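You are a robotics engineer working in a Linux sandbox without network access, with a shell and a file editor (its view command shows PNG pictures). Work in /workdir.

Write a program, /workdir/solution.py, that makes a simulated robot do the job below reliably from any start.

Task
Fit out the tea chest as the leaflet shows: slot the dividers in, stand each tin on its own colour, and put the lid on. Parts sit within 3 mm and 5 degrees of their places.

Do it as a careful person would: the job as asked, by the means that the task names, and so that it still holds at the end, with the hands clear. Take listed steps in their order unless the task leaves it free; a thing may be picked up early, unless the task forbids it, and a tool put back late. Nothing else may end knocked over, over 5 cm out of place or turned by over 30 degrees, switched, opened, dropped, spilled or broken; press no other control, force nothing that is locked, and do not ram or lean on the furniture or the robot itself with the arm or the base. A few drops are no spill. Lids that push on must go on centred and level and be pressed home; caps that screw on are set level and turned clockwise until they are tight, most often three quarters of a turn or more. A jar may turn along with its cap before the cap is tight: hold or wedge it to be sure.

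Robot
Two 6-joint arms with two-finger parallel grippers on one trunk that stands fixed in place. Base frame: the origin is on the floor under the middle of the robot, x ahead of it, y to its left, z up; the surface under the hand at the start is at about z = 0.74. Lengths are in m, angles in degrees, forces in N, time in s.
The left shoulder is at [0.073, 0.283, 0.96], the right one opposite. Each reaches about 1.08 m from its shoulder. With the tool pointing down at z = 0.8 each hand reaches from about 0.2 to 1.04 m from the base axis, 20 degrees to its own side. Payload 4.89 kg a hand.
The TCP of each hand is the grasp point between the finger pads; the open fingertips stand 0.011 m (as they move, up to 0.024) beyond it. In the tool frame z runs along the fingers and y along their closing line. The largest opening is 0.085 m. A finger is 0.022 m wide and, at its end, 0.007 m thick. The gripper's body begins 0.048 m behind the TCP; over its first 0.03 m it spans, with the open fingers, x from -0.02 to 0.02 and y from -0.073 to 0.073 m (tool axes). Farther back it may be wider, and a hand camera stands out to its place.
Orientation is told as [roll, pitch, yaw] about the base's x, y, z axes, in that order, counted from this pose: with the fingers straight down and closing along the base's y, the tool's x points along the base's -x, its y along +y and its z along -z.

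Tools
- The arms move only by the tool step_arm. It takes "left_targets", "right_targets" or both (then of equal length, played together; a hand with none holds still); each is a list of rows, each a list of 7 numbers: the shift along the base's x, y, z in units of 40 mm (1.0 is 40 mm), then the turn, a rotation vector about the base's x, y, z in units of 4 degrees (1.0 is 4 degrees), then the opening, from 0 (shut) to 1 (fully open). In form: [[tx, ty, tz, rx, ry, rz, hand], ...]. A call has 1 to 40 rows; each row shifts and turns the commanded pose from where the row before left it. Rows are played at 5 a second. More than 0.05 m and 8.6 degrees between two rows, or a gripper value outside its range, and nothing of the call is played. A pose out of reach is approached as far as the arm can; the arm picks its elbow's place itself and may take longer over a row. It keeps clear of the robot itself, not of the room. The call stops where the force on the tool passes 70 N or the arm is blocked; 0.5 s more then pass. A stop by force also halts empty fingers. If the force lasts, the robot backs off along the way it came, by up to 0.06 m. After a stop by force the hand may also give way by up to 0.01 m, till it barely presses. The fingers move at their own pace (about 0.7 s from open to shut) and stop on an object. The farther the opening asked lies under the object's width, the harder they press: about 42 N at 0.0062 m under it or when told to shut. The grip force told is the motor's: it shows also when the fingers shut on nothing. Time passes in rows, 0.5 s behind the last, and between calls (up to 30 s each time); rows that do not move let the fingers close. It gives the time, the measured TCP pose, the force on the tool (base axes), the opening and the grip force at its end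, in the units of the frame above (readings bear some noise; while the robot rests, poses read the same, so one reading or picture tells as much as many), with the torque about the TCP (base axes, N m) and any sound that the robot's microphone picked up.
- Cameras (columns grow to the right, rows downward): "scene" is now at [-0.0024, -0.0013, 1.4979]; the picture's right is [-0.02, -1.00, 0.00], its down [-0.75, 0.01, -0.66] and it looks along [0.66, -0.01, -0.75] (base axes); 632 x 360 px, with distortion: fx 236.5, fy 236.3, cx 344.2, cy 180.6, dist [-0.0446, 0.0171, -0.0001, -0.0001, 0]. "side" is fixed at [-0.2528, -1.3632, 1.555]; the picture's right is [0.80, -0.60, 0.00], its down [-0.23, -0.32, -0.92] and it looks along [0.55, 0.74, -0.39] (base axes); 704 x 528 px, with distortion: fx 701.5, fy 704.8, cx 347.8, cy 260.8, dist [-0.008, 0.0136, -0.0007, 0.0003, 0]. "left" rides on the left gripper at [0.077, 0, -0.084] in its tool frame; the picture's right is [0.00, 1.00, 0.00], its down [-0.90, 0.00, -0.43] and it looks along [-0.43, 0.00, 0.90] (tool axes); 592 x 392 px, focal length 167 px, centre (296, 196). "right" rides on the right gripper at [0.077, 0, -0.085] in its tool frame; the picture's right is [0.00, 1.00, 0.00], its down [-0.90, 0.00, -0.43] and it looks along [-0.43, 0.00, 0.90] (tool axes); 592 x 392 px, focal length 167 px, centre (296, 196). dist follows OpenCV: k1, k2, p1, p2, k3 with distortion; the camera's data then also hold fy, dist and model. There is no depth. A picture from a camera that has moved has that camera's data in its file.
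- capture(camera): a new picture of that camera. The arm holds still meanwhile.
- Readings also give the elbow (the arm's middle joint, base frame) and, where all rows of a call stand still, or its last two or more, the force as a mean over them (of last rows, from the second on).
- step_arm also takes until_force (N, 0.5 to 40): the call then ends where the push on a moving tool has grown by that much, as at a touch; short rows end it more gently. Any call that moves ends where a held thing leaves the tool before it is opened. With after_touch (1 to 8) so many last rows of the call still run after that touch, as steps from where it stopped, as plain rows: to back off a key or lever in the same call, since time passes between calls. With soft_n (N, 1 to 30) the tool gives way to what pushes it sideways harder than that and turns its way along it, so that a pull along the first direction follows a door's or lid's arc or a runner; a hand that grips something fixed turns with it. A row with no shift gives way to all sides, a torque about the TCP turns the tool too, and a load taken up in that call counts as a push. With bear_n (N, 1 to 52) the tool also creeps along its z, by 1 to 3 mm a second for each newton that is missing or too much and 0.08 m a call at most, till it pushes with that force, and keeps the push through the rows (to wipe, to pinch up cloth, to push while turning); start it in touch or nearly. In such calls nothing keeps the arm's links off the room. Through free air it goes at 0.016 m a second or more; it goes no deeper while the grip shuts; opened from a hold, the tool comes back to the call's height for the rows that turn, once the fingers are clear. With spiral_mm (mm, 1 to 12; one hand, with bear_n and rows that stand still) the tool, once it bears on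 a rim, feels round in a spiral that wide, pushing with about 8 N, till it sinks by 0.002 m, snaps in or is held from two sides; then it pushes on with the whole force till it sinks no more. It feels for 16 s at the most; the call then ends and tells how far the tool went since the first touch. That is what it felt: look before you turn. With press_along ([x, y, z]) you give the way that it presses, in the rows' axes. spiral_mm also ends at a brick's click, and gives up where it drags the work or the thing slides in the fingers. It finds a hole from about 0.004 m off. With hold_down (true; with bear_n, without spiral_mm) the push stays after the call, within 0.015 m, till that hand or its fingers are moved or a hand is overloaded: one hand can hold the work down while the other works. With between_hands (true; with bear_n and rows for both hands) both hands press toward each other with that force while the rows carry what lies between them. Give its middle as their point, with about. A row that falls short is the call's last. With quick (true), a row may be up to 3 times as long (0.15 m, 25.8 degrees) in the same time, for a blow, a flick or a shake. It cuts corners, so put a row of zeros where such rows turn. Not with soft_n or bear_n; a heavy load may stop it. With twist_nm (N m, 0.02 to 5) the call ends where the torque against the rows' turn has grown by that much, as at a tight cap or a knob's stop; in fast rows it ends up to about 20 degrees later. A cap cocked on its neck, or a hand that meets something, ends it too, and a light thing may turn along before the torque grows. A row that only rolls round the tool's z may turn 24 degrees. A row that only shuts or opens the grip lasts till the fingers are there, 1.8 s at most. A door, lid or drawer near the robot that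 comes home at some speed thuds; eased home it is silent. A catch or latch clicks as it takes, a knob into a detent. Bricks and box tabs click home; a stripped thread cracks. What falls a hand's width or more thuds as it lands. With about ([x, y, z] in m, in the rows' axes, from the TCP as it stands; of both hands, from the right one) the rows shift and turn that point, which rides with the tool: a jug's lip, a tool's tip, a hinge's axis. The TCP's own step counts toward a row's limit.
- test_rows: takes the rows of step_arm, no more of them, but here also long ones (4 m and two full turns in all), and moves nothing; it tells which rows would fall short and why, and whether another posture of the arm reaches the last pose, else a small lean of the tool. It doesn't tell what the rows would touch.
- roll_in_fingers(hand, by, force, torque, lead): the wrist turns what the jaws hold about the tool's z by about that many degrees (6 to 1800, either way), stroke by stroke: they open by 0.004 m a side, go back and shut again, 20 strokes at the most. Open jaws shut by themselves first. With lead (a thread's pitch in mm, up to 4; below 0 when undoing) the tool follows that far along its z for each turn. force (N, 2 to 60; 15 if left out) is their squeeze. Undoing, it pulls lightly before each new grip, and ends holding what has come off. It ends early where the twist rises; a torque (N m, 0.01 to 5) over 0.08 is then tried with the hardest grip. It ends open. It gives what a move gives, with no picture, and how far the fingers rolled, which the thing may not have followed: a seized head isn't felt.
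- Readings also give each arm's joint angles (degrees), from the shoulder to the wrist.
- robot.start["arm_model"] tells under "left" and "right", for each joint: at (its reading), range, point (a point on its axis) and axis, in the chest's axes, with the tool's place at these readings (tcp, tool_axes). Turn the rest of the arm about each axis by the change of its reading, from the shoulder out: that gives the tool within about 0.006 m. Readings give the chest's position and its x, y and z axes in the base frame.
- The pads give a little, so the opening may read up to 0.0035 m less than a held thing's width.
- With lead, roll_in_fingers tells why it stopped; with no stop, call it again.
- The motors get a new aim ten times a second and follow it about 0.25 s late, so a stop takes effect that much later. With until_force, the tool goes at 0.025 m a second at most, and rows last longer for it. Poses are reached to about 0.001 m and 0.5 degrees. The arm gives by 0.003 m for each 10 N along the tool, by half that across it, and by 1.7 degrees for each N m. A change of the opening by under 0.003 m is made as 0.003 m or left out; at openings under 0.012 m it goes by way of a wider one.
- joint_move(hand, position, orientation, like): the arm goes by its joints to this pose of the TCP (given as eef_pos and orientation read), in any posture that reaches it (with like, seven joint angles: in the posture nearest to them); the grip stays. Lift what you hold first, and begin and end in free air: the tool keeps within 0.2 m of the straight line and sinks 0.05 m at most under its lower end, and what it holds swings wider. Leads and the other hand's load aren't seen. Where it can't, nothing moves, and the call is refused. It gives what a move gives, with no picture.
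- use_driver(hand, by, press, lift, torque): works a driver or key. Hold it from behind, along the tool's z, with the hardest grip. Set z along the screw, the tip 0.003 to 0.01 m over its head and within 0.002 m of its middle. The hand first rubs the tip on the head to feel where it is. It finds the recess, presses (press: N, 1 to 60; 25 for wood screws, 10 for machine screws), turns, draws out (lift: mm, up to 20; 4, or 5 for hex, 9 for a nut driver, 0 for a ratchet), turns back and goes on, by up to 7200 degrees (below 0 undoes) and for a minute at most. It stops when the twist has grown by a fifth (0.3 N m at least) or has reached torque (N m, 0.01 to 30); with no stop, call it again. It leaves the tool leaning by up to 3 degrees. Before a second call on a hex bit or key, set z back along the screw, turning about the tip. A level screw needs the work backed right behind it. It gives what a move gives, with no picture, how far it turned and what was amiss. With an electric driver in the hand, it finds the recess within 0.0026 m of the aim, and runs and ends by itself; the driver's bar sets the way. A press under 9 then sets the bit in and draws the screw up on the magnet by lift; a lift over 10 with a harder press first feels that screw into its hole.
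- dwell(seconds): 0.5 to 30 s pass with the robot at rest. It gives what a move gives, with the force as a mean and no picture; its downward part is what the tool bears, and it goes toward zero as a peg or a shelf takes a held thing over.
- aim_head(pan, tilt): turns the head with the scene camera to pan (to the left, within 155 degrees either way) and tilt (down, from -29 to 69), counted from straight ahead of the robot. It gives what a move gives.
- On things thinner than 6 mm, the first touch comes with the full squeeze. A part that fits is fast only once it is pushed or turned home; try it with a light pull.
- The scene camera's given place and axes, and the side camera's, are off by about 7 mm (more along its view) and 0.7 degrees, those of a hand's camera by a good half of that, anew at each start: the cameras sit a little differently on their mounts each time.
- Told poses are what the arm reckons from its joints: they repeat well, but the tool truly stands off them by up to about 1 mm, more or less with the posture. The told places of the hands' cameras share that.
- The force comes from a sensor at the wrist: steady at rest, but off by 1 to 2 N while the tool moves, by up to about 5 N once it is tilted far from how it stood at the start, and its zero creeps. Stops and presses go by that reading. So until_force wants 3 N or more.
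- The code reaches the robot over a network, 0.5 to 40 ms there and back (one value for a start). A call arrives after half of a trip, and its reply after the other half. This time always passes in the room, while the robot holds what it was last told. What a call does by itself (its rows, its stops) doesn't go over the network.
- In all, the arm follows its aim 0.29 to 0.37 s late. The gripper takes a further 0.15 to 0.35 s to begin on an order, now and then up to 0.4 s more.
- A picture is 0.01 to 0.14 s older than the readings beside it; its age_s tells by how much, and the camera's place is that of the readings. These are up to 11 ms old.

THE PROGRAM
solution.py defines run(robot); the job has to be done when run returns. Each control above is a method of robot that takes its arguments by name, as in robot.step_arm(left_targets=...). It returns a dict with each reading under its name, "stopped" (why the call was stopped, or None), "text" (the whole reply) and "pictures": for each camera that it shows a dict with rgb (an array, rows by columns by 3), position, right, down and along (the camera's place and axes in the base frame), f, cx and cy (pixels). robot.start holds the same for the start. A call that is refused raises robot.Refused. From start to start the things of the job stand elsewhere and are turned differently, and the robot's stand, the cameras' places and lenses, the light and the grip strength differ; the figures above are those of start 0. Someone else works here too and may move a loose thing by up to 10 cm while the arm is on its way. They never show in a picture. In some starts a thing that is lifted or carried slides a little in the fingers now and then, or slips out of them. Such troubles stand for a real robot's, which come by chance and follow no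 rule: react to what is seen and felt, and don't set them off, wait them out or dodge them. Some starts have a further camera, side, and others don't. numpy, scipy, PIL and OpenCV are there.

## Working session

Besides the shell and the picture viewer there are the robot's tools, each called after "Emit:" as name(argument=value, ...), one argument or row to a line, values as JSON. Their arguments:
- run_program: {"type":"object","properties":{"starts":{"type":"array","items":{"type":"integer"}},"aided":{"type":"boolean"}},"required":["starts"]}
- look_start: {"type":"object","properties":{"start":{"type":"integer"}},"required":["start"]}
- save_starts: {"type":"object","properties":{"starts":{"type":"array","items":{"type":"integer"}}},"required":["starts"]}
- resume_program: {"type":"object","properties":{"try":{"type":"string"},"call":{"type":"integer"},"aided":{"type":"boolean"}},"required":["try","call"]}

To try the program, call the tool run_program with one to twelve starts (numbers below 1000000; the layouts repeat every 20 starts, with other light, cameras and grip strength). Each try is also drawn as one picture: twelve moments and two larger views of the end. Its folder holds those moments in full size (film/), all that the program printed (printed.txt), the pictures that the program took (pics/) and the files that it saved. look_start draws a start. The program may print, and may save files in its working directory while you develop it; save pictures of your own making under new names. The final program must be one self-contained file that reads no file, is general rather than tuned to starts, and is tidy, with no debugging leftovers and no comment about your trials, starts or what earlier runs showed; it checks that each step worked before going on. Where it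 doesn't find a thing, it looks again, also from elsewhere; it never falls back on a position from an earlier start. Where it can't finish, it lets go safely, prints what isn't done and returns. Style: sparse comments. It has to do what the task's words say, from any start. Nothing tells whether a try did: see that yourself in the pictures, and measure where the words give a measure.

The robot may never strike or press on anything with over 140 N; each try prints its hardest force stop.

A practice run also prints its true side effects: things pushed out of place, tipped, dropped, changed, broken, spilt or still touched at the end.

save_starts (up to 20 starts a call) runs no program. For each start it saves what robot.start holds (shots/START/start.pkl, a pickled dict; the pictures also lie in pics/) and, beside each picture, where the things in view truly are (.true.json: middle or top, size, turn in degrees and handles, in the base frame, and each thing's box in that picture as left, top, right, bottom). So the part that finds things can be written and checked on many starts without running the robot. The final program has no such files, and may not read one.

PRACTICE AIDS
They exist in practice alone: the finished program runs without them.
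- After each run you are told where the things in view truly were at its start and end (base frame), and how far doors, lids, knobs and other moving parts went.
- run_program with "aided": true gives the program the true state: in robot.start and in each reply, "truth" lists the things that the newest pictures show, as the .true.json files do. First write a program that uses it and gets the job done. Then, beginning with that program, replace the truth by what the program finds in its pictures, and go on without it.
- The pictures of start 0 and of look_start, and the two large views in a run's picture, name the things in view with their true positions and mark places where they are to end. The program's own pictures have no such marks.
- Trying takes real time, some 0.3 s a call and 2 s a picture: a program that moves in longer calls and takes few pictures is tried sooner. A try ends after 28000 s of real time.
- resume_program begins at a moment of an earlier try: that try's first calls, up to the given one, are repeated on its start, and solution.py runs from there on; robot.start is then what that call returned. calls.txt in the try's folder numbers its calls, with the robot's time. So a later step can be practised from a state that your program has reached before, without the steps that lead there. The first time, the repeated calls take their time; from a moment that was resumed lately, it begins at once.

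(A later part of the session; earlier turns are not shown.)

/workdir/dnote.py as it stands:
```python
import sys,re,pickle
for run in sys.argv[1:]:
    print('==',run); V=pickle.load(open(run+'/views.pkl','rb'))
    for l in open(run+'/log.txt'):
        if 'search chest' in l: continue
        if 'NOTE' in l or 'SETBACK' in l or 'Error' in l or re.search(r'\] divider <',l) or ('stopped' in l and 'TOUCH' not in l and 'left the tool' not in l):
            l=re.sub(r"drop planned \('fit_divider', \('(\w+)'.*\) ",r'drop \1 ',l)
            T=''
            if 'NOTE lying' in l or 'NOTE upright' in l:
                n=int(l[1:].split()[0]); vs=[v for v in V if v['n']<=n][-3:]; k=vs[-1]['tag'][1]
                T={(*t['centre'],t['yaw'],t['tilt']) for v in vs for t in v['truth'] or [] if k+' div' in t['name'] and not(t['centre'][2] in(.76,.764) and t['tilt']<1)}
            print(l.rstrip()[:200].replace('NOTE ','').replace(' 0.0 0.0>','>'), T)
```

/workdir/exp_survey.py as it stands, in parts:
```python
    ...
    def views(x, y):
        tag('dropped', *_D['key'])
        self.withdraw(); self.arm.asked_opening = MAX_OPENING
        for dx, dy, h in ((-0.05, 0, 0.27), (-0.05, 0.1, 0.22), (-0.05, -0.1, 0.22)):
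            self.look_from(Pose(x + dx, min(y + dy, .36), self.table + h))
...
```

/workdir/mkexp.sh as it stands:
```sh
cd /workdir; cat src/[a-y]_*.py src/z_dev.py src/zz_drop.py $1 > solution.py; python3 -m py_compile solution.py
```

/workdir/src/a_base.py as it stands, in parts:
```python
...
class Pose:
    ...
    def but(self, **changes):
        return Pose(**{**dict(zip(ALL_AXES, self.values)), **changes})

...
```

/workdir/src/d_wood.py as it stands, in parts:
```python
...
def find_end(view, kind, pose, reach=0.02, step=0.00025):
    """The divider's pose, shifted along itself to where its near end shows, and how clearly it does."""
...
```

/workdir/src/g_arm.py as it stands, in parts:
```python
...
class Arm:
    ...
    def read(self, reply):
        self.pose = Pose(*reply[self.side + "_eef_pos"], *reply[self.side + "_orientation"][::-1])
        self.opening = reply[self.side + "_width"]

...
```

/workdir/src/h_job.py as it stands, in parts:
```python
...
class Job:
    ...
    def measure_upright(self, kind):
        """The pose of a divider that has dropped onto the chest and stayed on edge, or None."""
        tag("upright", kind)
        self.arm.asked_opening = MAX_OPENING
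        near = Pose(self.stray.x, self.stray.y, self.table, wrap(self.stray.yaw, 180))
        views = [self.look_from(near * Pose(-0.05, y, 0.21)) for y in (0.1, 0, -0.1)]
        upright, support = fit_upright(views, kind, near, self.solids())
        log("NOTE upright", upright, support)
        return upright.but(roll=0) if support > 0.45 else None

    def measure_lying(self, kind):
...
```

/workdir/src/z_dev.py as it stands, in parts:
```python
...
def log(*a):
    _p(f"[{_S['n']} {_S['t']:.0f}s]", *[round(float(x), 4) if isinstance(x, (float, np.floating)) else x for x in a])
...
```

```bash
cd /workdir && cat src/f_fallen.py src/g_arm.py src/z_dev.py src/zz_drop.py exp_div2.py
```

```text
# ---------------------------------------------------------------- things that have fallen
# Here a pose is that of the thing's centre: a tin's with z toward its top, a divider's with z out of its upper face.

# The hue of each tin's paint and its spread, its least saturation, and its least chroma before the chest's wood.
PAINTS = {"camomile": (48, 11, 0.5, 44), "ginger": (25, 9, 0.6, 68), "rooibos": (7, 12, 0.5, 32),
          "assam": (220, 20, 0.25, 14), "sencha": (172, 28, 0.27, 14), "mint": (108, 32, 0.33, 18),
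          "rose": (347, 27, 0.2, 22), "berry": (286, 32, 0.22, 12)}
BAND = 0.016
# The hue of each wood and its spread, and its least and greatest brightness.
TIMBERS = {"long": (20, 10, 22, 100), "short": (36.5, 4.5, 50, 255)}
NOTCH = {"long": 0.031, "short": 0.029}
PITCH_RANGE = (-43, 53)


def outline(view, points):
    mask = np.zeros(view.rgb.shape[:2], np.uint8)
    hull = cv2.convexHull(np.int32(np.clip(view.project(points), -2000, 2000) * 16))
    return cv2.fillConvexPoly(mask, hull, 1, shift=4)


def hsv(view):
    return cv2.split(cv2.cvtColor(view.smooth / np.float32(GREY), cv2.COLOR_RGB2HSV))


def beside(view, boxes):
    shown = view.shows(np.indices(view.rgb.shape[:2])[::-1].transpose(1, 2, 0))
    return shown & (sum(outline(view, corners(solid)) for solid in boxes) == 0)


def laid_out(views, images, points):
    return np.array([cv2.remap(image, np.float32(view.project(points)), None, cv2.INTER_NEAREST)
                     for view, image in zip(views, images)])


def fit_outline(views, images, shape, near, bounds):
    """The pose, within bounds about another, at which a shape's outline takes in most of the images, and how much."""
    areas = [outline(view, near.world(shape)).sum() + 1 for view in views]

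    def pose_at(changes):
        return Pose(*near.values + Pose(**dict(zip(bounds, changes))).values)

    def loss(changes):
        points = pose_at(changes).world(shape)
        return -np.mean([cv2.sumElems(image * outline(view, points))[0] / area
                         for view, image, area in zip(views, images, areas)])

    best = differential_evolution(loss, list(bounds.values()), popsize=14, maxiter=80, tol=0.002, seed=0, polish=False)
    return pose_at(best.x), -best.fun


def paint(view, tea, chest):
    """For each pixel: 1 for this tea's paint, a little under 0 for anything else, 0 where that can't be told."""
    hue, saturation, value = hsv(view)
    chroma = saturation * value
    before_wood = outline(view, corners(box(chest, *CHEST_HALF, RIM)))
    paints = {name: (np.abs(wrap(hue - usual)) < spread) & (saturation > least)
              & (chroma > faintest / (2 - before_wood)) for name, (usual, spread, least, faintest) in PAINTS.items()}
    paints["rose"] &= (saturation < 0.5) & (value > 55)
    paints["oolong"] = (value < 34) & (chroma < 8)
    told = beside(view, [box(cell_pose(chest, tea), *np.add(PATCH_HALF, 0.002), 0)])
    return np.float32(np.where(paints[tea], 1, np.where(sum(paints.values()), -0.05, -0.3)) * told)


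def search_paint(views, tea, chest, near, step=0.004):
    """Where a tin-sized blot of this paint shows best on the level of a pose, the nearer to it the better."""
    points = views[0].plan(Pose(0.55, 0.2, near.z), 0.36, step)[0]
    maps = laid_out(views, [paint(view, tea, chest) for view in views], points)
    painted = (maps > 0).sum(0) / ((maps != 0).sum(0) + 0.3)
    score = cv2.GaussianBlur(painted, (0, 0), 0.016 / step) - cv2.GaussianBlur(painted, (0, 0), 0.045 / step)
    score /= 1 + (np.linalg.norm(points - near.place, axis=-1) / 0.2) ** 2
    return Pose(*points[np.unravel_index(score.argmax(), score.shape)]) if score.max() > 0.02 else None


def fit_fallen(views, tea, chest, near):
    rims = np.vstack([TIN_RADIUS * circle(16) + end * UP * TIN_HEIGHT / 2 for end in (-1, 1)])
    bounds = dict(x=(-0.05, 0.05), y=(-0.05, 0.05), z=(0, 0.055), yaw=(-110, 110), roll=(-110, 110))
    return fit_outline(views, [paint(view, tea, chest) for view in views], rims, Pose(*near.place), bounds)


def line_contrast(colours, gap):
    before, on, after = colours[:, :-2 * gap], colours[:, gap:-gap], colours[:, 2 * gap:]
    return np.maximum(np.linalg.norm(on - (before + after) / 2, axis=-1) - np.linalg.norm(before - after, axis=-1), 0)


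def band_shows(views, tin):
    """How clearly a metal band runs round the tin where it would if this end were its top."""
    heights, around = BAND + np.arange(-0.007, 0.0071, 0.0005), circle(48)
    points = tin.world(TIN_RADIUS * around[:, None] + heights[:, None] * UP)
    lines = []
    for view in views:
        toward = view.eye - points[:, 0]
        facing = ((around @ tin.axes.T) * toward).sum(1) > 0.3 * np.linalg.norm(toward, axis=1)
        colours = tint(view.sample(view.project(points), sharp=True))[facing & view.sees(points[:, 0])]
        lines.append(line_contrast(colours, 5).sum(0).max())
    return sum(lines)


def search_room(view, table, step=0.004):
    points, rgb, valid = view.plan(Pose(0.38, 0.12, table), 0.2, step)
    colours = tint(cv2.GaussianBlur(rgb, (0, 0), 1.5), 0.12)
    bare = valid & (np.linalg.norm(colours - np.median(colours[valid & (points[..., 0] > 0.3)], 0), axis=-1) < 0.09)
    room = cv2.distanceTransform(np.uint8(bare), cv2.DIST_L2, 5) * step
    score = np.minimum(room, 0.08) - 0.15 * np.linalg.norm(points[..., :2] - (0.38, 0.12), axis=-1)
    at = np.unravel_index(score.argmax(), score.shape)
    return Pose(*points[at]), float(room[at])


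def tin_grips():
    """Poses of the hand in a tin's frame that take it by its sides or by its ends, each with the width gripped."""
    for spin in range(0, 360, 10):
        for roll in (90, -90):
            yield Pose(yaw=spin, roll=roll) * Pose(z=0.018), TIN_HEIGHT
        for slope in range(-170, 181, 10):
            back = 0.012 + 0.011 * abs(np.cos(np.radians(slope))) ** 3
            for shift in np.linspace(-1, 1, 5) * (0.011 + 0.008 * abs(np.sin(np.radians(slope)))):
                yield Pose(z=shift, yaw=spin, pitch=slope) * Pose(z=back), 2 * TIN_RADIUS


def set_down(held, room):
    """The hand's pose that stands the held tin at a place if the wrist can lean so far, or else lays it across."""
    x, y, z = held.axes[:, 2]
    pitches = [wrap(tilt - np.degrees(np.arctan2(x, z))) for tilt in (0, 90, -90, 180)]
    low, high = PITCH_RANGE
    hand = Pose() if abs(y) > 0.7 else Pose(yaw=-90, pitch=next(pitch for pitch in pitches if low < pitch < high))
    tin = hand * held
    height = TIN_HEIGHT / 2 if abs(tin.axes[2, 2]) > 0.7 else TIN_RADIUS
    return Pose(*room.raised(height).place - tin.place, hand.yaw, hand.pitch)


def timber(view, kind, boxes):
    """For each pixel: 1 for the wood of this kind of divider, under 0 for anything else, 0 where that can't be told."""
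    hue, saturation, value = hsv(view)
    usual, spread, darkest, brightest = TIMBERS[kind]
    wood = (np.abs(hue - usual) < spread) & (saturation > 0.15) & (value > darkest) & (value < brightest)
    if kind == "long":
        wood |= (np.abs(wrap(hue - usual)) < 17) & (saturation > 0.35) & (value < 45)
    return np.float32(np.where(wood, 1, -0.6) * beside(view, boxes))


def fit_lying(views, kind, near, boxes, step=0.003):
    """The pose of a divider that lies or leans near a place on the table, and how well its wood fills its outline."""
    images, half = [timber(view, kind, boxes) for view in views], (DIVIDER_LENGTH[kind] / 2, DIVIDER_HEIGHT / 2)
    lines = [((-half[0], y), (half[0], y), 1 / 3) for y in (-0.011, 0, 0.011)]
    grids = [views[0].plan(near.raised(height), 0.24, step)[0] for height in (0.004, 0.016, 0.03, 0.045)]
    rough = best_of([sweep(laid_out(views, images, points).mean(0), points, lines, range(-90, 90, 5), step, 1)
                     for points in grids])[0]
    bounds = dict(x=(-0.04, 0.04), y=(-0.04, 0.04), z=(0.002, 0.062), yaw=(-12, 12), pitch=(-25, 25), roll=(-90, 90))
    shape = corners(box(Pose(z=-DIVIDER_THICKNESS / 2), *half, DIVIDER_THICKNESS))
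    pose, score = fit_outline(views, images, shape, rough.but(z=near.z), bounds)
    edges = edge_rectangle(UP * DIVIDER_THICKNESS / 2, half, count=24, part=0.9)
    fits = [fit_pose(views, lambda _: (edges, boxes), pose.raised(change), ALL_AXES, (reach, 2.5, 2.5))
            for change in (0, -0.005, 0.005) for reach in (4, 6)]
    return best_of(fits)[0], score


def fit_upright(views, kind, near, boxes):
    """The pose of a divider that is on edge in or on the chest, and how well the views bear out its top."""
    bounds = dict(x=(-0.03, 0.03), y=(-0.03, 0.03), z=(-0.024, 0.016), yaw=(-10, 10), pitch=(-13, 13))
    shape = corners(box(Pose(), DIVIDER_LENGTH[kind] / 2, DIVIDER_THICKNESS / 2, DIVIDER_HEIGHT))
    rough, score = fit_outline(views, [timber(view, kind, boxes) for view in views], shape, near.raised(0.03), bounds)
    changes = itertools.product((-0.003, 0.003), (-0.004, 0.004), (-3, 3), (-3, 3))
    guesses = [near.raised(RIM)] + [rough * Pose(0, *change) for change in changes]
    pose, support = best_of([fit_pose(views, divider_model(kind, True), guess, ALL_AXES[1:5]) for guess in guesses])
    return pose, support * (score > 0.08 and clearance(pose.world(UP * DIVIDER_HEIGHT), boxes) > 0.003)


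def find_notches(views, kind, lying, boxes):
    """The lying divider's pose, shifted to where two notches open toward its y, and how clearly they do."""
    along = np.arange(-40, 41) * 0.0005
    rows = [(side * NOTCH[kind], y) for side in (-1, 1) for y in (0.005, 0.009, 0.013)]
    points = lying.world([[(x + shift, y, DIVIDER_THICKNESS / 2) for shift in along] for x, y in rows])
    total = np.zeros(len(along) - 20)
    for view in views:
        colours = tint(view.sample(view.project(points), sharp=True), 0.6)[view.sees(points[:, 40], boxes)]
        total += line_contrast(colours, 10).sum(0)
    return lying * Pose(along[10 + total.argmax()]), total.max() / len(views) / len(rows)


# ---------------------------------------------------------------- the arms

MAX_OPENING = 0.085
CAMERA, WRIST = Pose(-0.077, 0, 0.084), (0, 0, 0.242)
SHOULDERS = {"left": (0.073, 0.283, 0.96), "right": (0.073, -0.283, 0.96)}
WRIST_REACH = 0.83
RESOLUTION = np.array([0.00045] * 3 + [0.3] * 3)


def tip_depth(opening):
    return 0.024 - 0.013 * (opening / MAX_OPENING) ** 2.7


def hand_points(opening):
    """Points on the lower faces of fingers, linkage, body and camera."""
    half, tip = opening / 2, -tip_depth(opening)
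    faces = [((-0.011, 0.011), (half, half + 0.007), tip), ((-0.011, 0.011), (half, half + 0.013), tip + 0.009),
             ((-0.013, 0.013), (half, half + 0.022), 0.022), ((-0.02, 0.02), (0, 0.073), 0.048),
             ((-0.04, 0.04), (0, 0.045), 0.09), ((-0.105, -0.05), (0, 0.04), 0.065)]
    return np.array([(x, side * y, z) for xs, ys, z in faces for side in (-1, 1)
                     for x in np.linspace(*xs, 4) for y in np.linspace(*ys, 4)])


def eye_at(eye):
    return eye * ~CAMERA


class Setback(Trouble):
    """Something that another attempt may get past."""


class Slip(Setback):
    """What the hand held has left it."""


class Arm:
    def __init__(self, robot, side):
        self.robot, self.side = robot, side
        self.mount, self.gain, self.table = np.zeros(6), 1.0, TABLE_Z
        self.read(robot.start)
        self.aim, self.asked_opening = self.pose, MAX_OPENING
        self.load = self.taken_at = None
        self.lead = np.zeros(3)

    def read(self, reply):
        self.pose = Pose(*reply[self.side + "_eef_pos"], *reply[self.side + "_orientation"][::-1])
        self.opening = reply[self.side + "_width"]

    def within_reach(self, hand):
        """The pose, drawn in toward the shoulder as far as need be."""
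        x, y, z = hand.world(WRIST) - SHOULDERS[self.side]
        excess = max(1 - np.sqrt(WRIST_REACH ** 2 - z ** 2) / np.hypot(x, y), 0)
        return hand.but(x=hand.x - excess * x, y=hand.y - excess * y)

    def reaches(self, hand):
        return self.within_reach(hand).apart(hand) < 0.003

    def path(self, stops, stride):
        poses = [self.aim]
        for stop in stops:
            change = stop.values - poses[-1].values
            count = max(np.linalg.norm(change[:3]) / stride, np.linalg.norm(change[3:]) / min(stride * 500, 7.5), 1)
            steps = np.linspace(poses[-1].values, stop.values, int(np.ceil(count)) + 1)
            poses += [Pose(*values) for values in steps[1:]]
        return poses

    def play(self, poses, **options):
        """Goes through the poses; tells why it was stopped, if it was."""
        for first in range(0, len(poses) - 1, 40):
            part = poses[first:first + 41]
            rows = [[*((b.place - a.place) / 0.04).tolist(),
                     *(Rotation.from_matrix(b.axes @ a.axes.T).as_rotvec(degrees=True) / 4).tolist(),
                     self.asked_opening / MAX_OPENING] for a, b in zip(part, part[1:])]
            reply = self.robot.step_arm(**{self.side + "_targets": rows}, **options)
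            self.read(reply)
            stopped = reply["stopped"] or ""
            self.aim = self.pose if stopped else part[-1]
            if "row's line" in stopped:
                line = np.vstack([np.linspace(a.values, b.values, 20) for a, b in zip(part, part[1:])])
                gaps = (line - self.pose.values) * [1, 1, 1, 0.001, 0.001, 0.001]
                self.aim = Pose(*line[np.linalg.norm(gaps, axis=1).argmin()])
            if self.load and ("left the tool" in stopped or self.opening < self.load / 2):
                self.load = None
                raise Slip(f"a part slipped out of the {self.side} hand")
            if stopped:
                return stopped
            if "out of reach" in reply["text"]:
                self.aim = self.pose
                raise Setback(f"the {self.side} arm doesn't reach that far")
        return None

    def move(self, *stops, stride=None, rest=2):
        """Goes through the stops in free air. Resting at the last, it also makes up for any drift of the aim."""
        stride = stride or (0.016 if self.load else 0.03)
        for _ in range(3):
            stopped = self.play(self.path(stops + stops[-1:] * rest, stride))
            if stopped and "left the tool" in stopped:
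                continue
            if stopped:
                raise Setback(f"the {self.side} arm was stopped: {stopped}")
            miss = self.pose.values - self.aim.values
            miss[3] = wrap(miss[3])
            if np.linalg.norm(miss[:3]) > 0.006:
                self.aim = Pose(*self.aim.values + miss)
                raise Setback(f"the {self.side} arm fell short of its aim")
            if not rest:
                return
            drift = miss - np.clip(miss, -RESOLUTION, RESOLUTION)
            self.aim, stops = Pose(*self.aim.values + drift), stops[-1:]
            if (np.abs(drift) < 0.6 * RESOLUTION).all():
                return

    def feel(self, *stops, force, stride=0.004):
        """Goes slowly through the stops until it meets this force; tells whether it did."""
        return bool(self.play(self.path(stops, stride), until_force=force))

    def travel(self, stop, height):
        """Goes to a pose, crossing over at no less than this height."""
        stops = [stop]
        if stop.apart(self.aim) > 0.012 or abs(stop.yaw - self.aim.yaw) > 8:
            if stop.z < height:
                stops.insert(0, self.within_reach(stop.but(z=height)))
            if self.aim.z < height - 0.003:
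                stops.insert(0, self.within_reach(self.aim.but(z=height)))
        self.move(*stops)

    def set_opening(self, opening):
        self.asked_opening, self.load = float(opening), None
        self.play([self.aim] * 4)

    def grip(self, width, tolerance):
        """Shuts the fingers; tells whether they hold something of this width, and opens them again if not."""
        before = self.asked_opening
        self.set_opening(0)
        if abs(self.opening - width) > tolerance:
            self.set_opening(before)
            return False
        self.load, self.taken_at = self.opening, self.aim
        return True

    def look(self):
        picture = self.robot.capture(camera=self.side)["pictures"][self.side]
        return View(picture, self.mount, self.gain, self.opening)




# ======================= practice only =======================
import pickle as _pickle, traceback as _tb, time as _time
np.set_printoptions(precision=4, suppress=True, linewidth=200)
Pose.__repr__ = lambda p: "<%.1f %.1f %.1f | %.1f %.1f %.1f>" % (*(p.place * 1000), *p.values[3:])
_S = dict(views=[], n=0, truth={}, t=0, last=None, tag=('calib',), out=[], multi={})
def _p(*a):
    _S['out'].append(' '.join(str(x) for x in a))
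def log(*a):
    _p(f"[{_S['n']} {_S['t']:.0f}s]", *[round(float(x), 4) if isinstance(x, (float, np.floating)) else x for x in a])
def tag(*a):
    _S['tag'] = a
def truth(name):
    ts = [t for k, v in _S['multi'].items() if k.startswith(name) or k.endswith(name) for t in v]
    return [Pose(*t['centre'][:2], t['foot_top_z'][0], t['yaw']) for t in ts]
class _Spy:
    def __init__(s, r): s._r, s.start, s.Refused = r, r.start, r.Refused; s._truth(r.start)
    def _truth(s, o):
        ts = o.get('truth') or []
        for k in {t['name'] for t in ts}:
            _S['multi'][k] = [t for t in ts if t['name'] == k]
        for t in ts:
            k = t['name']; v = (t['centre'], t['yaw'], t['tilt'])
            olds = _S['truth'].setdefault(k, [])
            if any(np.linalg.norm(np.subtract(old[0], v[0])) < 0.0018 and abs(old[1] - v[1]) < 2 for old in olds): continue
            if _S['n']: _p('      TRUTH', k, v)
            if 'divider' not in k: olds.clear()
            olds.append(v)
        if ts: _S['last'] = ts
    def __getattr__(s, name):
        def call(**kw):
            o = getattr(s._r, name)(**kw); _S['n'] += 1; _S['t'] = o.get('time_s', _S['t'])
            if name == 'step_arm':
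                h = 'left' if 'left_targets' in kw else 'right'
                known = ('time_s', 'left_', 'right_', 'chest', 'head', 'stops so far', 'left joints allow', 'right joints allow')
                extra = [l[:230].replace('the force on the tool changed by as much as was asked; the commanded pose now lies on the row\'s line, as far along as the tool got', 'TOUCH') for l in o['text'].split('\n') if not l.startswith(known)]
                _p(f"   {_S['n']} {h[0]} {len(kw[h+'_targets'])}r", o[h+'_eef_pos'], o[h+'_orientation'], 'w', o[h+'_width'], o[h+'_gripper_force'], 'F', o[h+'_wrist_force'], o[h+'_wrist_torque'], *extra)
            s._truth(o)
            return o
        return call
_look = Arm.look
def _look2(self):
    v = _look(self)
    name = f"w{_S['n']:03d}_{self.side[0]}.png"
    cv2.imwrite(name, v.picture['rgb'][..., ::-1])
    _S['views'].append(dict(n=_S['n'], file=name, side=self.side, picture={k: x for k, x in v.picture.items() if k != 'rgb'}, mount=self.mount, gain=self.gain, opening=self.opening, pose=self.pose.values, truth=_S['last'], tag=_S['tag']))
    return v
Arm.look = _look2
_run = run
def run(robot):
    t0 = _time.process_time()
    try: _run(_Spy(robot))
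    except Exception: _p(_tb.format_exc()); print(_tb.format_exc().strip().split('\n')[-1][:150])
    finally:
        _pickle.dump(_S['views'], open('views.pkl', 'wb'))
        open('log.txt', 'w').write('\n'.join(_S['out']) + '\n')
        print('END calls', _S['n'], 'cpu', round(_time.process_time() - t0))
_play = Arm.play
def _play2(self, poses, **k):
    r = _play(self, poses, **k)
    d = (self.pose.values - self.aim.values) * [1000, 1000, 1000, 1, 1, 1]; d[3] = wrap(d[3])
    for i in range(len(_S['out']) - 1, -1, -1):
        if _S['out'][i].startswith(f"   {_S['n']} "): _S['out'][i] += ' ERR ' + ' '.join('%.1f' % a for a in d); break
    return r
Arm.play = _play2

def _inhand(arm):
    best = None
    for t in _S['last'] or []:
        if any(w in t['name'] for w in ('tin', 'divider', 'lid')):
            p = ~arm.pose * Pose(*t['centre'], t['yaw'])
            if np.linalg.norm(p.place) < 0.07 and (best is None or np.linalg.norm(p.place) < np.linalg.norm(best[0].place)): best = p, t
    return best
_play3 = Arm.play
def _play4(self, poses, **k):
    r = _play3(self, poses, **k)
    if self.asked_opening == 0:
        b = _inhand(self)
        _p('        HELD', b and (b[1]['name'], b[0], 'tilt', b[1]['tilt']))
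    return r
Arm.play = _play4

# ======================= practice only: made-up drops =======================
_D = dict(rng=None, left=None, plan=None, done={})
_grip0 = Arm.grip
def _grip1(self, width, tolerance):
    ok = _grip0(self, width, tolerance)
    key = _D.get('key')
    if ok and key is not None and _D['plan'](key) and not _D['done'].get(key):
        _D['done'][key] = True
        _D['left'] = _D['rng'].uniform(*_D.get('early',(3, 10)))
        log('NOTE drop planned', key, _D['left'])
    return ok
Arm.grip = _grip1
class _Dropper:
    def __init__(s, r): s._r, s.start, s.Refused = r, r.start, r.Refused
    def __getattr__(s, name):
        def call(**kw):
            if name == 'step_arm' and _D['left'] is not None:
                h = 'left' if 'left_targets' in kw else 'right'
                rows = [list(r) for r in kw[h + '_targets']]
                if rows[0][6] > 0: _D['left'] = None
                elif _D['left'] < len(rows) + 2.5:
                    k = min(int(_D['left']), len(rows)); _D['left'] = None
                    rows = (rows + [[0] * 7 for _ in range(4)])[:min(k + 3, 40)]
                    for r in rows[k:]: r[6] = (_D['w'] + 0.007) / 0.085
                    kw[h + '_targets'] = rows
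                    o = dict(getattr(s._r, name)(**kw)); o['stopped'] = 'the held thing left the tool'
                    return o
                else: _D['left'] -= len(rows) + 2.5
            o = getattr(s._r, name)(**kw)
            if name == 'step_arm': _D['w'] = o[('left' if 'left_targets' in kw else 'right') + '_width']
            return o
        return call
_run2 = run
def run(robot):
    _D['rng'] = np.random.default_rng(int(abs(robot.start['left_eef_pos'][0]) * 1e4 + robot.start['pictures']['scene']['rgb'].mean() * 100) + SEED)
    _run2(_Dropper(robot))
_attempt0 = Job.attempt
def _attempt1(self, step, *a):
    if step.__name__ in ('fit_divider', 'stand_tin', 'close_chest'): _D['key'] = (step.__name__, *a)
    return _attempt0(self, step, *a)
Job.attempt = _attempt1
SEED = 9
_D['early'] = (22, 75)
_D['plan'] = lambda key: True
def _exp(self):
    self.get_ready()
    for slot in SLOTS:
        self.attempt(self.fit_divider, slot)
        log('NOTE fitted', slot)
    self.work_with(self.right); tag('x'); self.look_down_on_chest()
Job.run = _exp
print = lambda *a: None
```

```bash
cd /workdir && python3 - <<'E'
p='src/h_job.py'; s=open(p).read()
old='''        log("NOTE upright", upright, support)
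        return upright.but(roll=0) if support > 0.45 else None
'''
new='''        shifted, clearness = find_end(views[1], kind, upright)
        log("NOTE upright", upright, support, shifted, clearness)
        return (shifted if clearness > 0.06 else upright).but(roll=0) if support > 0.45 else None
'''
assert old in s
open(p,'w').write(s.replace(old,new))
E
sh mkexp.sh exp_div2.py
```

```text
(no output)
```

Emit:
run_program(
  starts=[0,7,9,10,12,15],
  aided=true,
)

```text
start 0: the program ran to its end; ended at 623 s after 303 calls; force stops 0; side effects: none; picture: runs/034_start0/film.png
truly, at the start (base frame, m): tea chest middle [0.613, -0.015, 0.761], turned -172.0 degrees; long divider middle [0.672, -0.173, 0.76], turned 0.0 degrees; short divider middle [0.673, -0.229, 0.76], turned 0.0 degrees; long divider middle [0.673, -0.201, 0.76], turned 0.0 degrees; short divider middle [0.673, -0.257, 0.76], turned 0.0 degrees; rooibos tin middle [0.675, 0.246, 0.772], turned -106.0 degrees; ginger tin middle [0.587, 0.337, 0.772], turned -108.0 degrees; camomile tin middle [0.751, 0.278, 0.772], turned -57.0 degrees; mint tin middle [0.606, 0.182, 0.772], turned -74.0 degrees; sencha tin middle [0.761, 0.201, 0.772], turned -108.0 degrees; assam tin middle [0.664, 0.346, 0.772], turned -57.0 degrees; berry tin middle [0.508, 0.182, 0.768], turned -42.0 degrees; rose tin middle [0.742, 0.356, 0.772], turned -74.0 degrees; oolong tin middle [0.575, 0.258, 0.772], turned -16.0 degrees; glazed lid middle [0.674, -0.378, 0.776], turned -90.0 degrees; cream tray middle [0.674, 0.269, 0.747], turned -83.0 degrees
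truly, at the end (base frame, m): tea chest middle [0.613, -0.004, 0.761], turned -170.0 degrees; long divider middle [0.608, 0.025, 0.764], turned 10.0 degrees; short divider middle [0.582, -0.01, 0.764], turned -80.0 degrees; long divider middle [0.618, -0.033, 0.764], turned 10.0 degrees; short divider middle [0.643, 0.001, 0.764], turned -80.0 degrees; rooibos tin middle [0.675, 0.246, 0.772], turned -106.0 degrees; ginger tin middle [0.587, 0.337, 0.772], turned -108.0 degrees; camomile tin middle [0.751, 0.278, 0.772], turned -57.0 degrees; mint tin middle [0.606, 0.182, 0.772], turned -74.0 degrees; sencha tin middle [0.761, 0.201, 0.772], turned -108.0 degrees; assam tin middle [0.664, 0.346, 0.772], turned -57.0 degrees; berry tin middle [0.508, 0.182, 0.768], turned -42.0 degrees; rose tin middle [0.742, 0.356, 0.772], turned -74.0 degrees; oolong tin middle [0.575, 0.258, 0.772], turned -16.0 degrees; glazed lid middle [0.674, -0.382, 0.776], turned -90.0 degrees; leaflet middle [0.937, 0.0, 0.873], turned -88.0 degrees

start 7: the program ran to its end; ended at 878 s after 433 calls; force stops 0; side effects: none; picture: runs/034_start7/film.png
truly, at the start (base frame, m): tea chest middle [0.685, 0.091, 0.761], turned -89.0 degrees; long divider middle [0.715, -0.072, 0.76], turned -2.0 degrees; short divider middle [0.714, -0.128, 0.76], turned -2.0 degrees; long divider middle [0.714, -0.1, 0.76], turned -2.0 degrees; short divider middle [0.713, -0.156, 0.76], turned -2.0 degrees; rooibos tin middle [0.732, 0.281, 0.772], turned -94.0 degrees; ginger tin middle [0.643, 0.43, 0.772], turned -111.0 degrees; camomile tin middle [0.804, 0.364, 0.772], turned -60.0 degrees; mint tin middle [0.655, 0.275, 0.772], turned -77.0 degrees; sencha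 tin middle [0.81, 0.287, 0.772], turned -111.0 degrees; assam tin middle [0.721, 0.436, 0.772], turned -60.0 degrees; berry tin middle [0.649, 0.353, 0.772], turned -94.0 degrees; rose tin middle [0.799, 0.442, 0.772], turned -77.0 degrees; oolong tin middle [0.727, 0.358, 0.772], turned -111.0 degrees; glazed lid middle [0.709, -0.277, 0.776], turned -92.0 degrees; cream tray middle [0.727, 0.358, 0.747], turned -86.0 degrees
truly, at the end (base frame, m): tea chest middle [0.686, 0.092, 0.761], turned -89.0 degrees; long divider middle [0.715, 0.092, 0.764], turned -89.0 degrees; short divider middle [0.686, 0.061, 0.764], turned 1.0 degrees; long divider middle [0.657, 0.091, 0.764], turned -89.0 degrees; short divider middle [0.712, -0.156, 0.76], turned -1.0 degrees; rooibos tin middle [0.732, 0.281, 0.772], turned -94.0 degrees; ginger tin middle [0.643, 0.43, 0.772], turned -111.0 degrees; camomile tin middle [0.804, 0.364, 0.772], turned -60.0 degrees; mint tin middle [0.655, 0.275, 0.772], turned -77.0 degrees; sencha tin middle [0.81, 0.287, 0.772], turned -111.0 degrees; assam tin middle [0.721, 0.436, 0.772], turned -60.0 degrees; berry tin middle [0.649, 0.353, 0.772], turned -94.0 degrees; rose tin middle [0.799, 0.442, 0.772], turned -77.0 degrees; oolong tin middle [0.727, 0.358, 0.772], turned -111.0 degrees; glazed lid middle [0.709, -0.282, 0.776], turned -92.0 degrees; cream tray middle [0.727, 0.358, 0.747], turned -86.0 degrees

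start 9: the program ran to its end; ended at 488 s after 239 calls; force stops 0; side effects: none; picture: runs/034_start9/film.png
truly, at the start (base frame, m): tea chest middle [0.655, 0.007, 0.761], turned -96.0 degrees; long divider middle [0.634, -0.168, 0.76], turned 0.0 degrees; short divider middle [0.633, -0.224, 0.76], turned 0.0 degrees; long divider middle [0.634, -0.196, 0.76], turned 0.0 degrees; short divider middle [0.633, -0.252, 0.76], turned 0.0 degrees; rooibos tin middle [0.688, 0.206, 0.772], turned -94.0 degrees; ginger tin middle [0.599, 0.356, 0.772], turned -111.0 degrees; camomile tin middle [0.778, 0.287, 0.772], turned -121.0 degrees; mint tin middle [0.59, 0.187, 0.772], turned -44.0 degrees; sencha tin middle [0.766, 0.212, 0.772], turned -111.0 degrees; assam tin middle [0.677, 0.362, 0.772], turned -60.0 degrees; berry tin middle [0.604, 0.278, 0.772], turned -94.0 degrees; rose tin middle [0.754, 0.367, 0.772], turned -77.0 degrees; oolong tin middle [0.682, 0.284, 0.772], turned -111.0 degrees; glazed lid middle [0.632, -0.373, 0.776], turned -90.0 degrees; cream tray middle [0.682, 0.284, 0.747], turned -86.0 degrees
truly, at the end (base frame, m): tea chest middle [0.653, 0.007, 0.761], turned -96.0 degrees; long divider middle [0.682, 0.004, 0.764], turned 84.0 degrees; short divider middle [0.65, -0.024, 0.764], turned -6.0 degrees; long divider middle [0.624, 0.011, 0.764], turned 84.0 degrees; short divider middle [0.656, 0.038, 0.764], turned -6.0 degrees; rooibos tin middle [0.688, 0.206, 0.772], turned -94.0 degrees; ginger tin middle [0.599, 0.356, 0.772], turned -111.0 degrees; camomile tin middle [0.778, 0.287, 0.772], turned -121.0 degrees; mint tin middle [0.59, 0.187, 0.772], turned -44.0 degrees; sencha tin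 middle [0.766, 0.212, 0.772], turned -111.0 degrees; assam tin middle [0.677, 0.362, 0.772], turned -60.0 degrees; berry tin middle [0.604, 0.278, 0.772], turned -94.0 degrees; rose tin middle [0.754, 0.367, 0.772], turned -77.0 degrees; oolong tin middle [0.682, 0.284, 0.772], turned -111.0 degrees; glazed lid middle [0.632, -0.378, 0.776], turned -90.0 degrees; leaflet middle [0.975, 0.077, 0.873], turned -92.0 degrees

start 10: the program ran to its end; ended at 510 s after 246 calls; force stops 0; side effects: none; picture: runs/034_start10/film.png
truly, at the start (base frame, m): tea chest middle [0.653, 0.104, 0.761], turned -93.0 degrees; long divider middle [0.712, -0.076, 0.76], turned 2.0 degrees; short divider middle [0.713, -0.132, 0.76], turned 2.0 degrees; long divider middle [0.713, -0.104, 0.76], turned 2.0 degrees; short divider middle [0.714, -0.16, 0.76], turned 2.0 degrees; rooibos tin middle [0.673, 0.284, 0.772], turned 157.0 degrees; ginger tin middle [0.572, 0.45, 0.772], turned -109.0 degrees; camomile tin middle [0.735, 0.388, 0.772], turned -58.0 degrees; mint tin middle [0.587, 0.295, 0.772], turned -75.0 degrees; sencha tin middle [0.743, 0.31, 0.772], turned -109.0 degrees; assam tin middle [0.65, 0.458, 0.772], turned -58.0 degrees; berry tin middle [0.58, 0.373, 0.772], turned -92.0 degrees; rose tin middle [0.728, 0.465, 0.772], turned -75.0 degrees; oolong tin middle [0.658, 0.38, 0.772], turned -109.0 degrees; glazed lid middle [0.717, -0.281, 0.776], turned -88.0 degrees; cream tray middle [0.658, 0.38, 0.747], turned -84.0 degrees
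truly, at the end (base frame, m): tea chest middle [0.653, 0.104, 0.761], turned -93.0 degrees; long divider middle [0.682, 0.103, 0.764], turned 87.0 degrees; short divider middle [0.652, 0.073, 0.764], turned -3.0 degrees; long divider middle [0.624, 0.106, 0.764], turned 87.0 degrees; short divider middle [0.655, 0.136, 0.764], turned -3.0 degrees; rooibos tin middle [0.673, 0.284, 0.772], turned 157.0 degrees; ginger tin middle [0.572, 0.45, 0.772], turned -109.0 degrees; camomile tin middle [0.735, 0.388, 0.772], turned -58.0 degrees; mint tin middle [0.587, 0.295, 0.772], turned -75.0 degrees; sencha tin middle [0.743, 0.31, 0.772], turned -109.0 degrees; assam tin middle [0.65, 0.458, 0.772], turned -58.0 degrees; berry tin middle [0.58, 0.373, 0.772], turned -92.0 degrees; rose tin middle [0.728, 0.465, 0.772], turned -75.0 degrees; oolong tin middle [0.658, 0.38, 0.772], turned -109.0 degrees; glazed lid middle [0.718, -0.285, 0.776], turned -89.0 degrees; leaflet middle [0.978, 0.141, 0.873], turned -89.0 degrees

start 12: the program ran to its end; ended at 443 s after 192 calls; force stops 0; side effects: none; picture: runs/034_start12/film.png
truly, at the start (base frame, m): tea chest middle [0.57, 0.011, 0.761], turned -92.0 degrees; long divider middle [0.647, -0.172, 0.76], turned 3.0 degrees; short divider middle [0.65, -0.228, 0.76], turned 3.0 degrees; long divider middle [0.649, -0.2, 0.76], turned 3.0 degrees; short divider middle [0.651, -0.256, 0.76], turned 3.0 degrees; rooibos tin middle [0.631, 0.189, 0.772], turned -99.0 degrees; ginger tin middle [0.557, 0.347, 0.772], turned -116.0 degrees; camomile tin middle [0.711, 0.266, 0.772], turned -65.0 degrees; mint tin middle [0.553, 0.191, 0.772], turned -82.0 degrees; sencha tin middle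 [0.705, 0.167, 0.772], turned -46.0 degrees; assam tin middle [0.635, 0.345, 0.772], turned -65.0 degrees; berry tin middle [0.555, 0.269, 0.772], turned -99.0 degrees; rose tin middle [0.713, 0.344, 0.772], turned -82.0 degrees; oolong tin middle [0.633, 0.267, 0.772], turned -116.0 degrees; glazed lid middle [0.657, -0.377, 0.776], turned -87.0 degrees; cream tray middle [0.633, 0.267, 0.747], turned -91.0 degrees
truly, at the end (base frame, m): tea chest middle [0.576, 0.011, 0.761], turned -92.0 degrees; long divider middle [0.605, 0.011, 0.764], turned 88.0 degrees; short divider middle [0.65, -0.228, 0.76], turned 3.0 degrees; long divider middle [0.61, 0.005, 0.782], turned 88.0 degrees; short divider middle [0.651, -0.256, 0.76], turned 3.0 degrees; rooibos tin middle [0.631, 0.189, 0.772], turned -99.0 degrees; ginger tin middle [0.557, 0.347, 0.772], turned -116.0 degrees; camomile tin middle [0.711, 0.266, 0.772], turned -65.0 degrees; mint tin middle [0.553, 0.191, 0.772], turned -82.0 degrees; sencha tin middle [0.705, 0.167, 0.772], turned -46.0 degrees; assam tin middle [0.635, 0.345, 0.772], turned -65.0 degrees; berry tin middle [0.555, 0.269, 0.772], turned -99.0 degrees; rose tin middle [0.713, 0.344, 0.772], turned -82.0 degrees; oolong tin middle [0.633, 0.267, 0.772], turned -116.0 degrees; glazed lid middle [0.657, -0.377, 0.776], turned -87.0 degrees; cream tray middle [0.633, 0.267, 0.747], turned -91.0 degrees

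start 15: the program ran to its end; ended at 686 s after 331 calls; force stops 0; side effects: none; picture: runs/034_start15/film.png
truly, at the start (base frame, m): tea chest middle [0.664, -0.003, 0.761], turned -91.0 degrees; long divider middle [0.693, -0.207, 0.76], turned -21.0 degrees; short divider middle [0.673, -0.259, 0.76], turned -21.0 degrees; long divider middle [0.683, -0.233, 0.76], turned -21.0 degrees; short divider middle [0.663, -0.285, 0.76], turned -21.0 degrees; rooibos tin middle [0.506, 0.148, 0.768], turned 124.0 degrees; ginger tin middle [0.568, 0.343, 0.772], turned -112.0 degrees; camomile tin middle [0.748, 0.283, 0.772], turned 84.0 degrees; mint tin middle [0.577, 0.187, 0.772], turned -78.0 degrees; sencha tin middle [0.733, 0.197, 0.772], turned -112.0 degrees; assam tin middle [0.646, 0.348, 0.772], turned -61.0 degrees; berry tin middle [0.619, 0.268, 0.772], turned -157.0 degrees; rose tin middle [0.723, 0.352, 0.772], turned -78.0 degrees; oolong tin middle [0.645, 0.193, 0.772], turned 11.0 degrees; glazed lid middle [0.62, -0.398, 0.776], turned -111.0 degrees; cream tray middle [0.65, 0.27, 0.747], turned -87.0 degrees
truly, at the end (base frame, m): tea chest middle [0.666, 0.005, 0.761], turned -92.0 degrees; long divider middle [0.695, 0.004, 0.764], turned 88.0 degrees; short divider middle [0.665, -0.026, 0.764], turned -2.0 degrees; long divider middle [0.637, 0.006, 0.764], turned 88.0 degrees; short divider middle [0.668, 0.036, 0.764], turned -2.0 degrees; rooibos tin middle [0.506, 0.148, 0.768], turned 124.0 degrees; ginger tin middle [0.568, 0.343, 0.772], turned -112.0 degrees; camomile tin middle [0.748, 0.283, 0.772], turned 84.0 degrees; mint tin middle [0.577, 0.187, 0.772], turned -78.0 degrees; sencha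 tin middle [0.733, 0.197, 0.772], turned -112.0 degrees; assam tin middle [0.646, 0.348, 0.772], turned -61.0 degrees; berry tin middle [0.619, 0.268, 0.772], turned -157.0 degrees; rose tin middle [0.723, 0.352, 0.772], turned -78.0 degrees; oolong tin middle [0.645, 0.193, 0.772], turned 11.0 degrees; glazed lid middle [0.618, -0.403, 0.776], turned -111.0 degrees; leaflet middle [0.938, 0.009, 0.873], turned -89.0 degrees
```

```bash
cd /workdir && python3 dnote.py runs/034_start7 runs/034_start12 | grep -v "\] divider <" | cut -c1-220
```

```text
== runs/034_start7
[36 82s] drop long 69.4193 
[45 98s] SETBACK a part slipped out of the right hand 
[55 112s] lying <744.1 327.3 748.9 | 82.7 22.6 -20.1> 0.2225 0.0091 {(0.714, 0.092, 0.784, -89.0, 6)}
[61 135s] upright <714.3 87.8 767.9 | -89.1 -6.2 -0.1> 0.8295 <714.2 90.0 767.6 | -89.1 -6.2 -0.1> 0.0869 {(0.714, 0.092, 0.784, -89.0, 6)}
[82 180s] fitted ('long', 0, 0.029, 0) 
[89 200s] drop long 28.9659 
[93 207s] SETBACK a part slipped out of the right hand 
[103 221s] lying <753.1 329.0 729.9 | 253.3 -25.0 -38.3> 0.2132 0.0124 {(0.774, 0.093, 0.799, -89.0, 0)}
[111 245s] upright <773.7 93.4 782.0 | -88.8 -0.3 0.0> 0.6932 <773.8 92.3 782.0 | -88.8 -0.3 0.0> 0.1986 {(0.774, 0.093, 0.799, -89.0, 0)}
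[128 285s] fitted ('long', 0, -0.029, 0) 
[136 304s] drop short 70.8786 
[145 320s] SETBACK a part slipped out of the right hand 
[157 339s] lying <712.7 -165.7 755.4 | -1.5 -0.2 -37.8> 0.2723 0.2051 set()
[157 339s] pinch None 
[157 339s] drag <712.7 -165.7 755.4 | -1.5> <713.2 -147.7 755.4 | -1.5> 
[172 378s] lying <712.1 -156.4 765.6 | -1.0 -0.6 -84.9> 0.3001 0.0991 set()
[198 432s] divider not home 
[209 451s] divider not home 
[221 470s] divider not home 
[223 474s] SETBACK the short divider doesn't go into its slots 
[239 504s] lying <711.6 -156.5 766.0 | -0.7 -0.6 -83.3> 0.2723 0.0609 set()
[263 557s] divider not home 
[276 578s] divider not home 
[287 596s] divider not home 
[289 599s] SETBACK the short divider doesn't go into its slots 
[305 628s] lying <712.4 -156.1 765.4 | -1.2 -0.5 -82.5> 0.2862 0.0788 set()
[332 684s] divider not home 
[343 702s] divider not home 
[356 723s] divider not home 
[358 727s] SETBACK the short divider doesn't go into its slots 
[370 751s] lying <686.2 63.4 762.9 | 2.3 1.2 -64.8> 0.1783 0.222 set()
[398 815s] divider not home 
[408 832s] divider not home 
[422 854s] divider not home 
[425 859s] SETBACK the short divider doesn't go into its slots 
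== runs/034_start12
[41 87s] drop long 37.8963 
[47 97s] SETBACK a part slipped out of the right hand 
[59 117s] lying <637.0 256.4 732.5 | -89.2 -8.5 11.2> 0.23 0.1618 {(0.66, 0.009, 0.799, 88.0, 0)}
[66 134s] upright <660.1 8.3 782.6 | 87.7 -0.1 0.0> 0.7727 <660.1 8.4 782.6 | 87.7 -0.1 0.0> 0.3539 {(0.66, 0.009, 0.799, 88.0, 0)}
[84 173s] fitted ('long', 0, 0.029, 0) 
[92 194s] drop long 50.8173 
[98 206s] SETBACK a part slipped out of the right hand 
[111 228s] lying <648.8 262.9 733.9 | 262.7 -6.0 -1.0> 0.2704 0.1181 {(0.604, 0.004, 0.782, 89.0, 11)}
[117 247s] upright <605.0 11.9 764.2 | 88.8 11.3 -0.3> 0.875 <604.8 1.2 766.3 | 88.8 11.3 -0.3> 0.4002 {(0.604, 0.004, 0.782, 89.0, 11)}
[121 264s] SETBACK the fingers missed the long divider 
[132 284s] lying <607.3 4.5 780.9 | -92.2 -11.7 91.3> 0.2395 0.3892 {(0.606, 0.005, 0.782, 88.0, 11)}
[139 299s] upright <606.3 15.8 763.4 | 88.1 11.4 0.7> 0.8475 <605.8 1.2 766.4 | 88.1 11.4 0.7> 0.3866 {(0.606, 0.005, 0.782, 88.0, 11)}
[143 318s] SETBACK the fingers missed the long divider 
[154 336s] lying <608.0 3.0 775.2 | -94.3 -17.6 83.6> 0.1919 0.2407 {(0.607, 0.005, 0.782, 88.0, 11)}
[162 357s] upright <607.4 13.4 763.9 | 88.0 11.4 0.9> 0.8182 <607.0 1.3 766.4 | 88.0 11.4 0.9> 0.4011 {(0.607, 0.005, 0.782, 88.0, 11)}
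[166 376s] SETBACK the fingers missed the long divider 
[178 397s] lying <612.6 -1.2 763.7 | -93.2 -19.0 62.2> 0.2291 0.0908 {(0.608, 0.005, 0.782, 88.0, 11)}
[184 413s] upright <608.3 4.5 765.5 | 87.8 11.3 0.8> 0.9091 <608.2 1.1 766.1 | 87.8 11.3 0.8> 0.4138 {(0.608, 0.005, 0.782, 88.0, 11)}
[188 435s] SETBACK the fingers missed the long divider 
```

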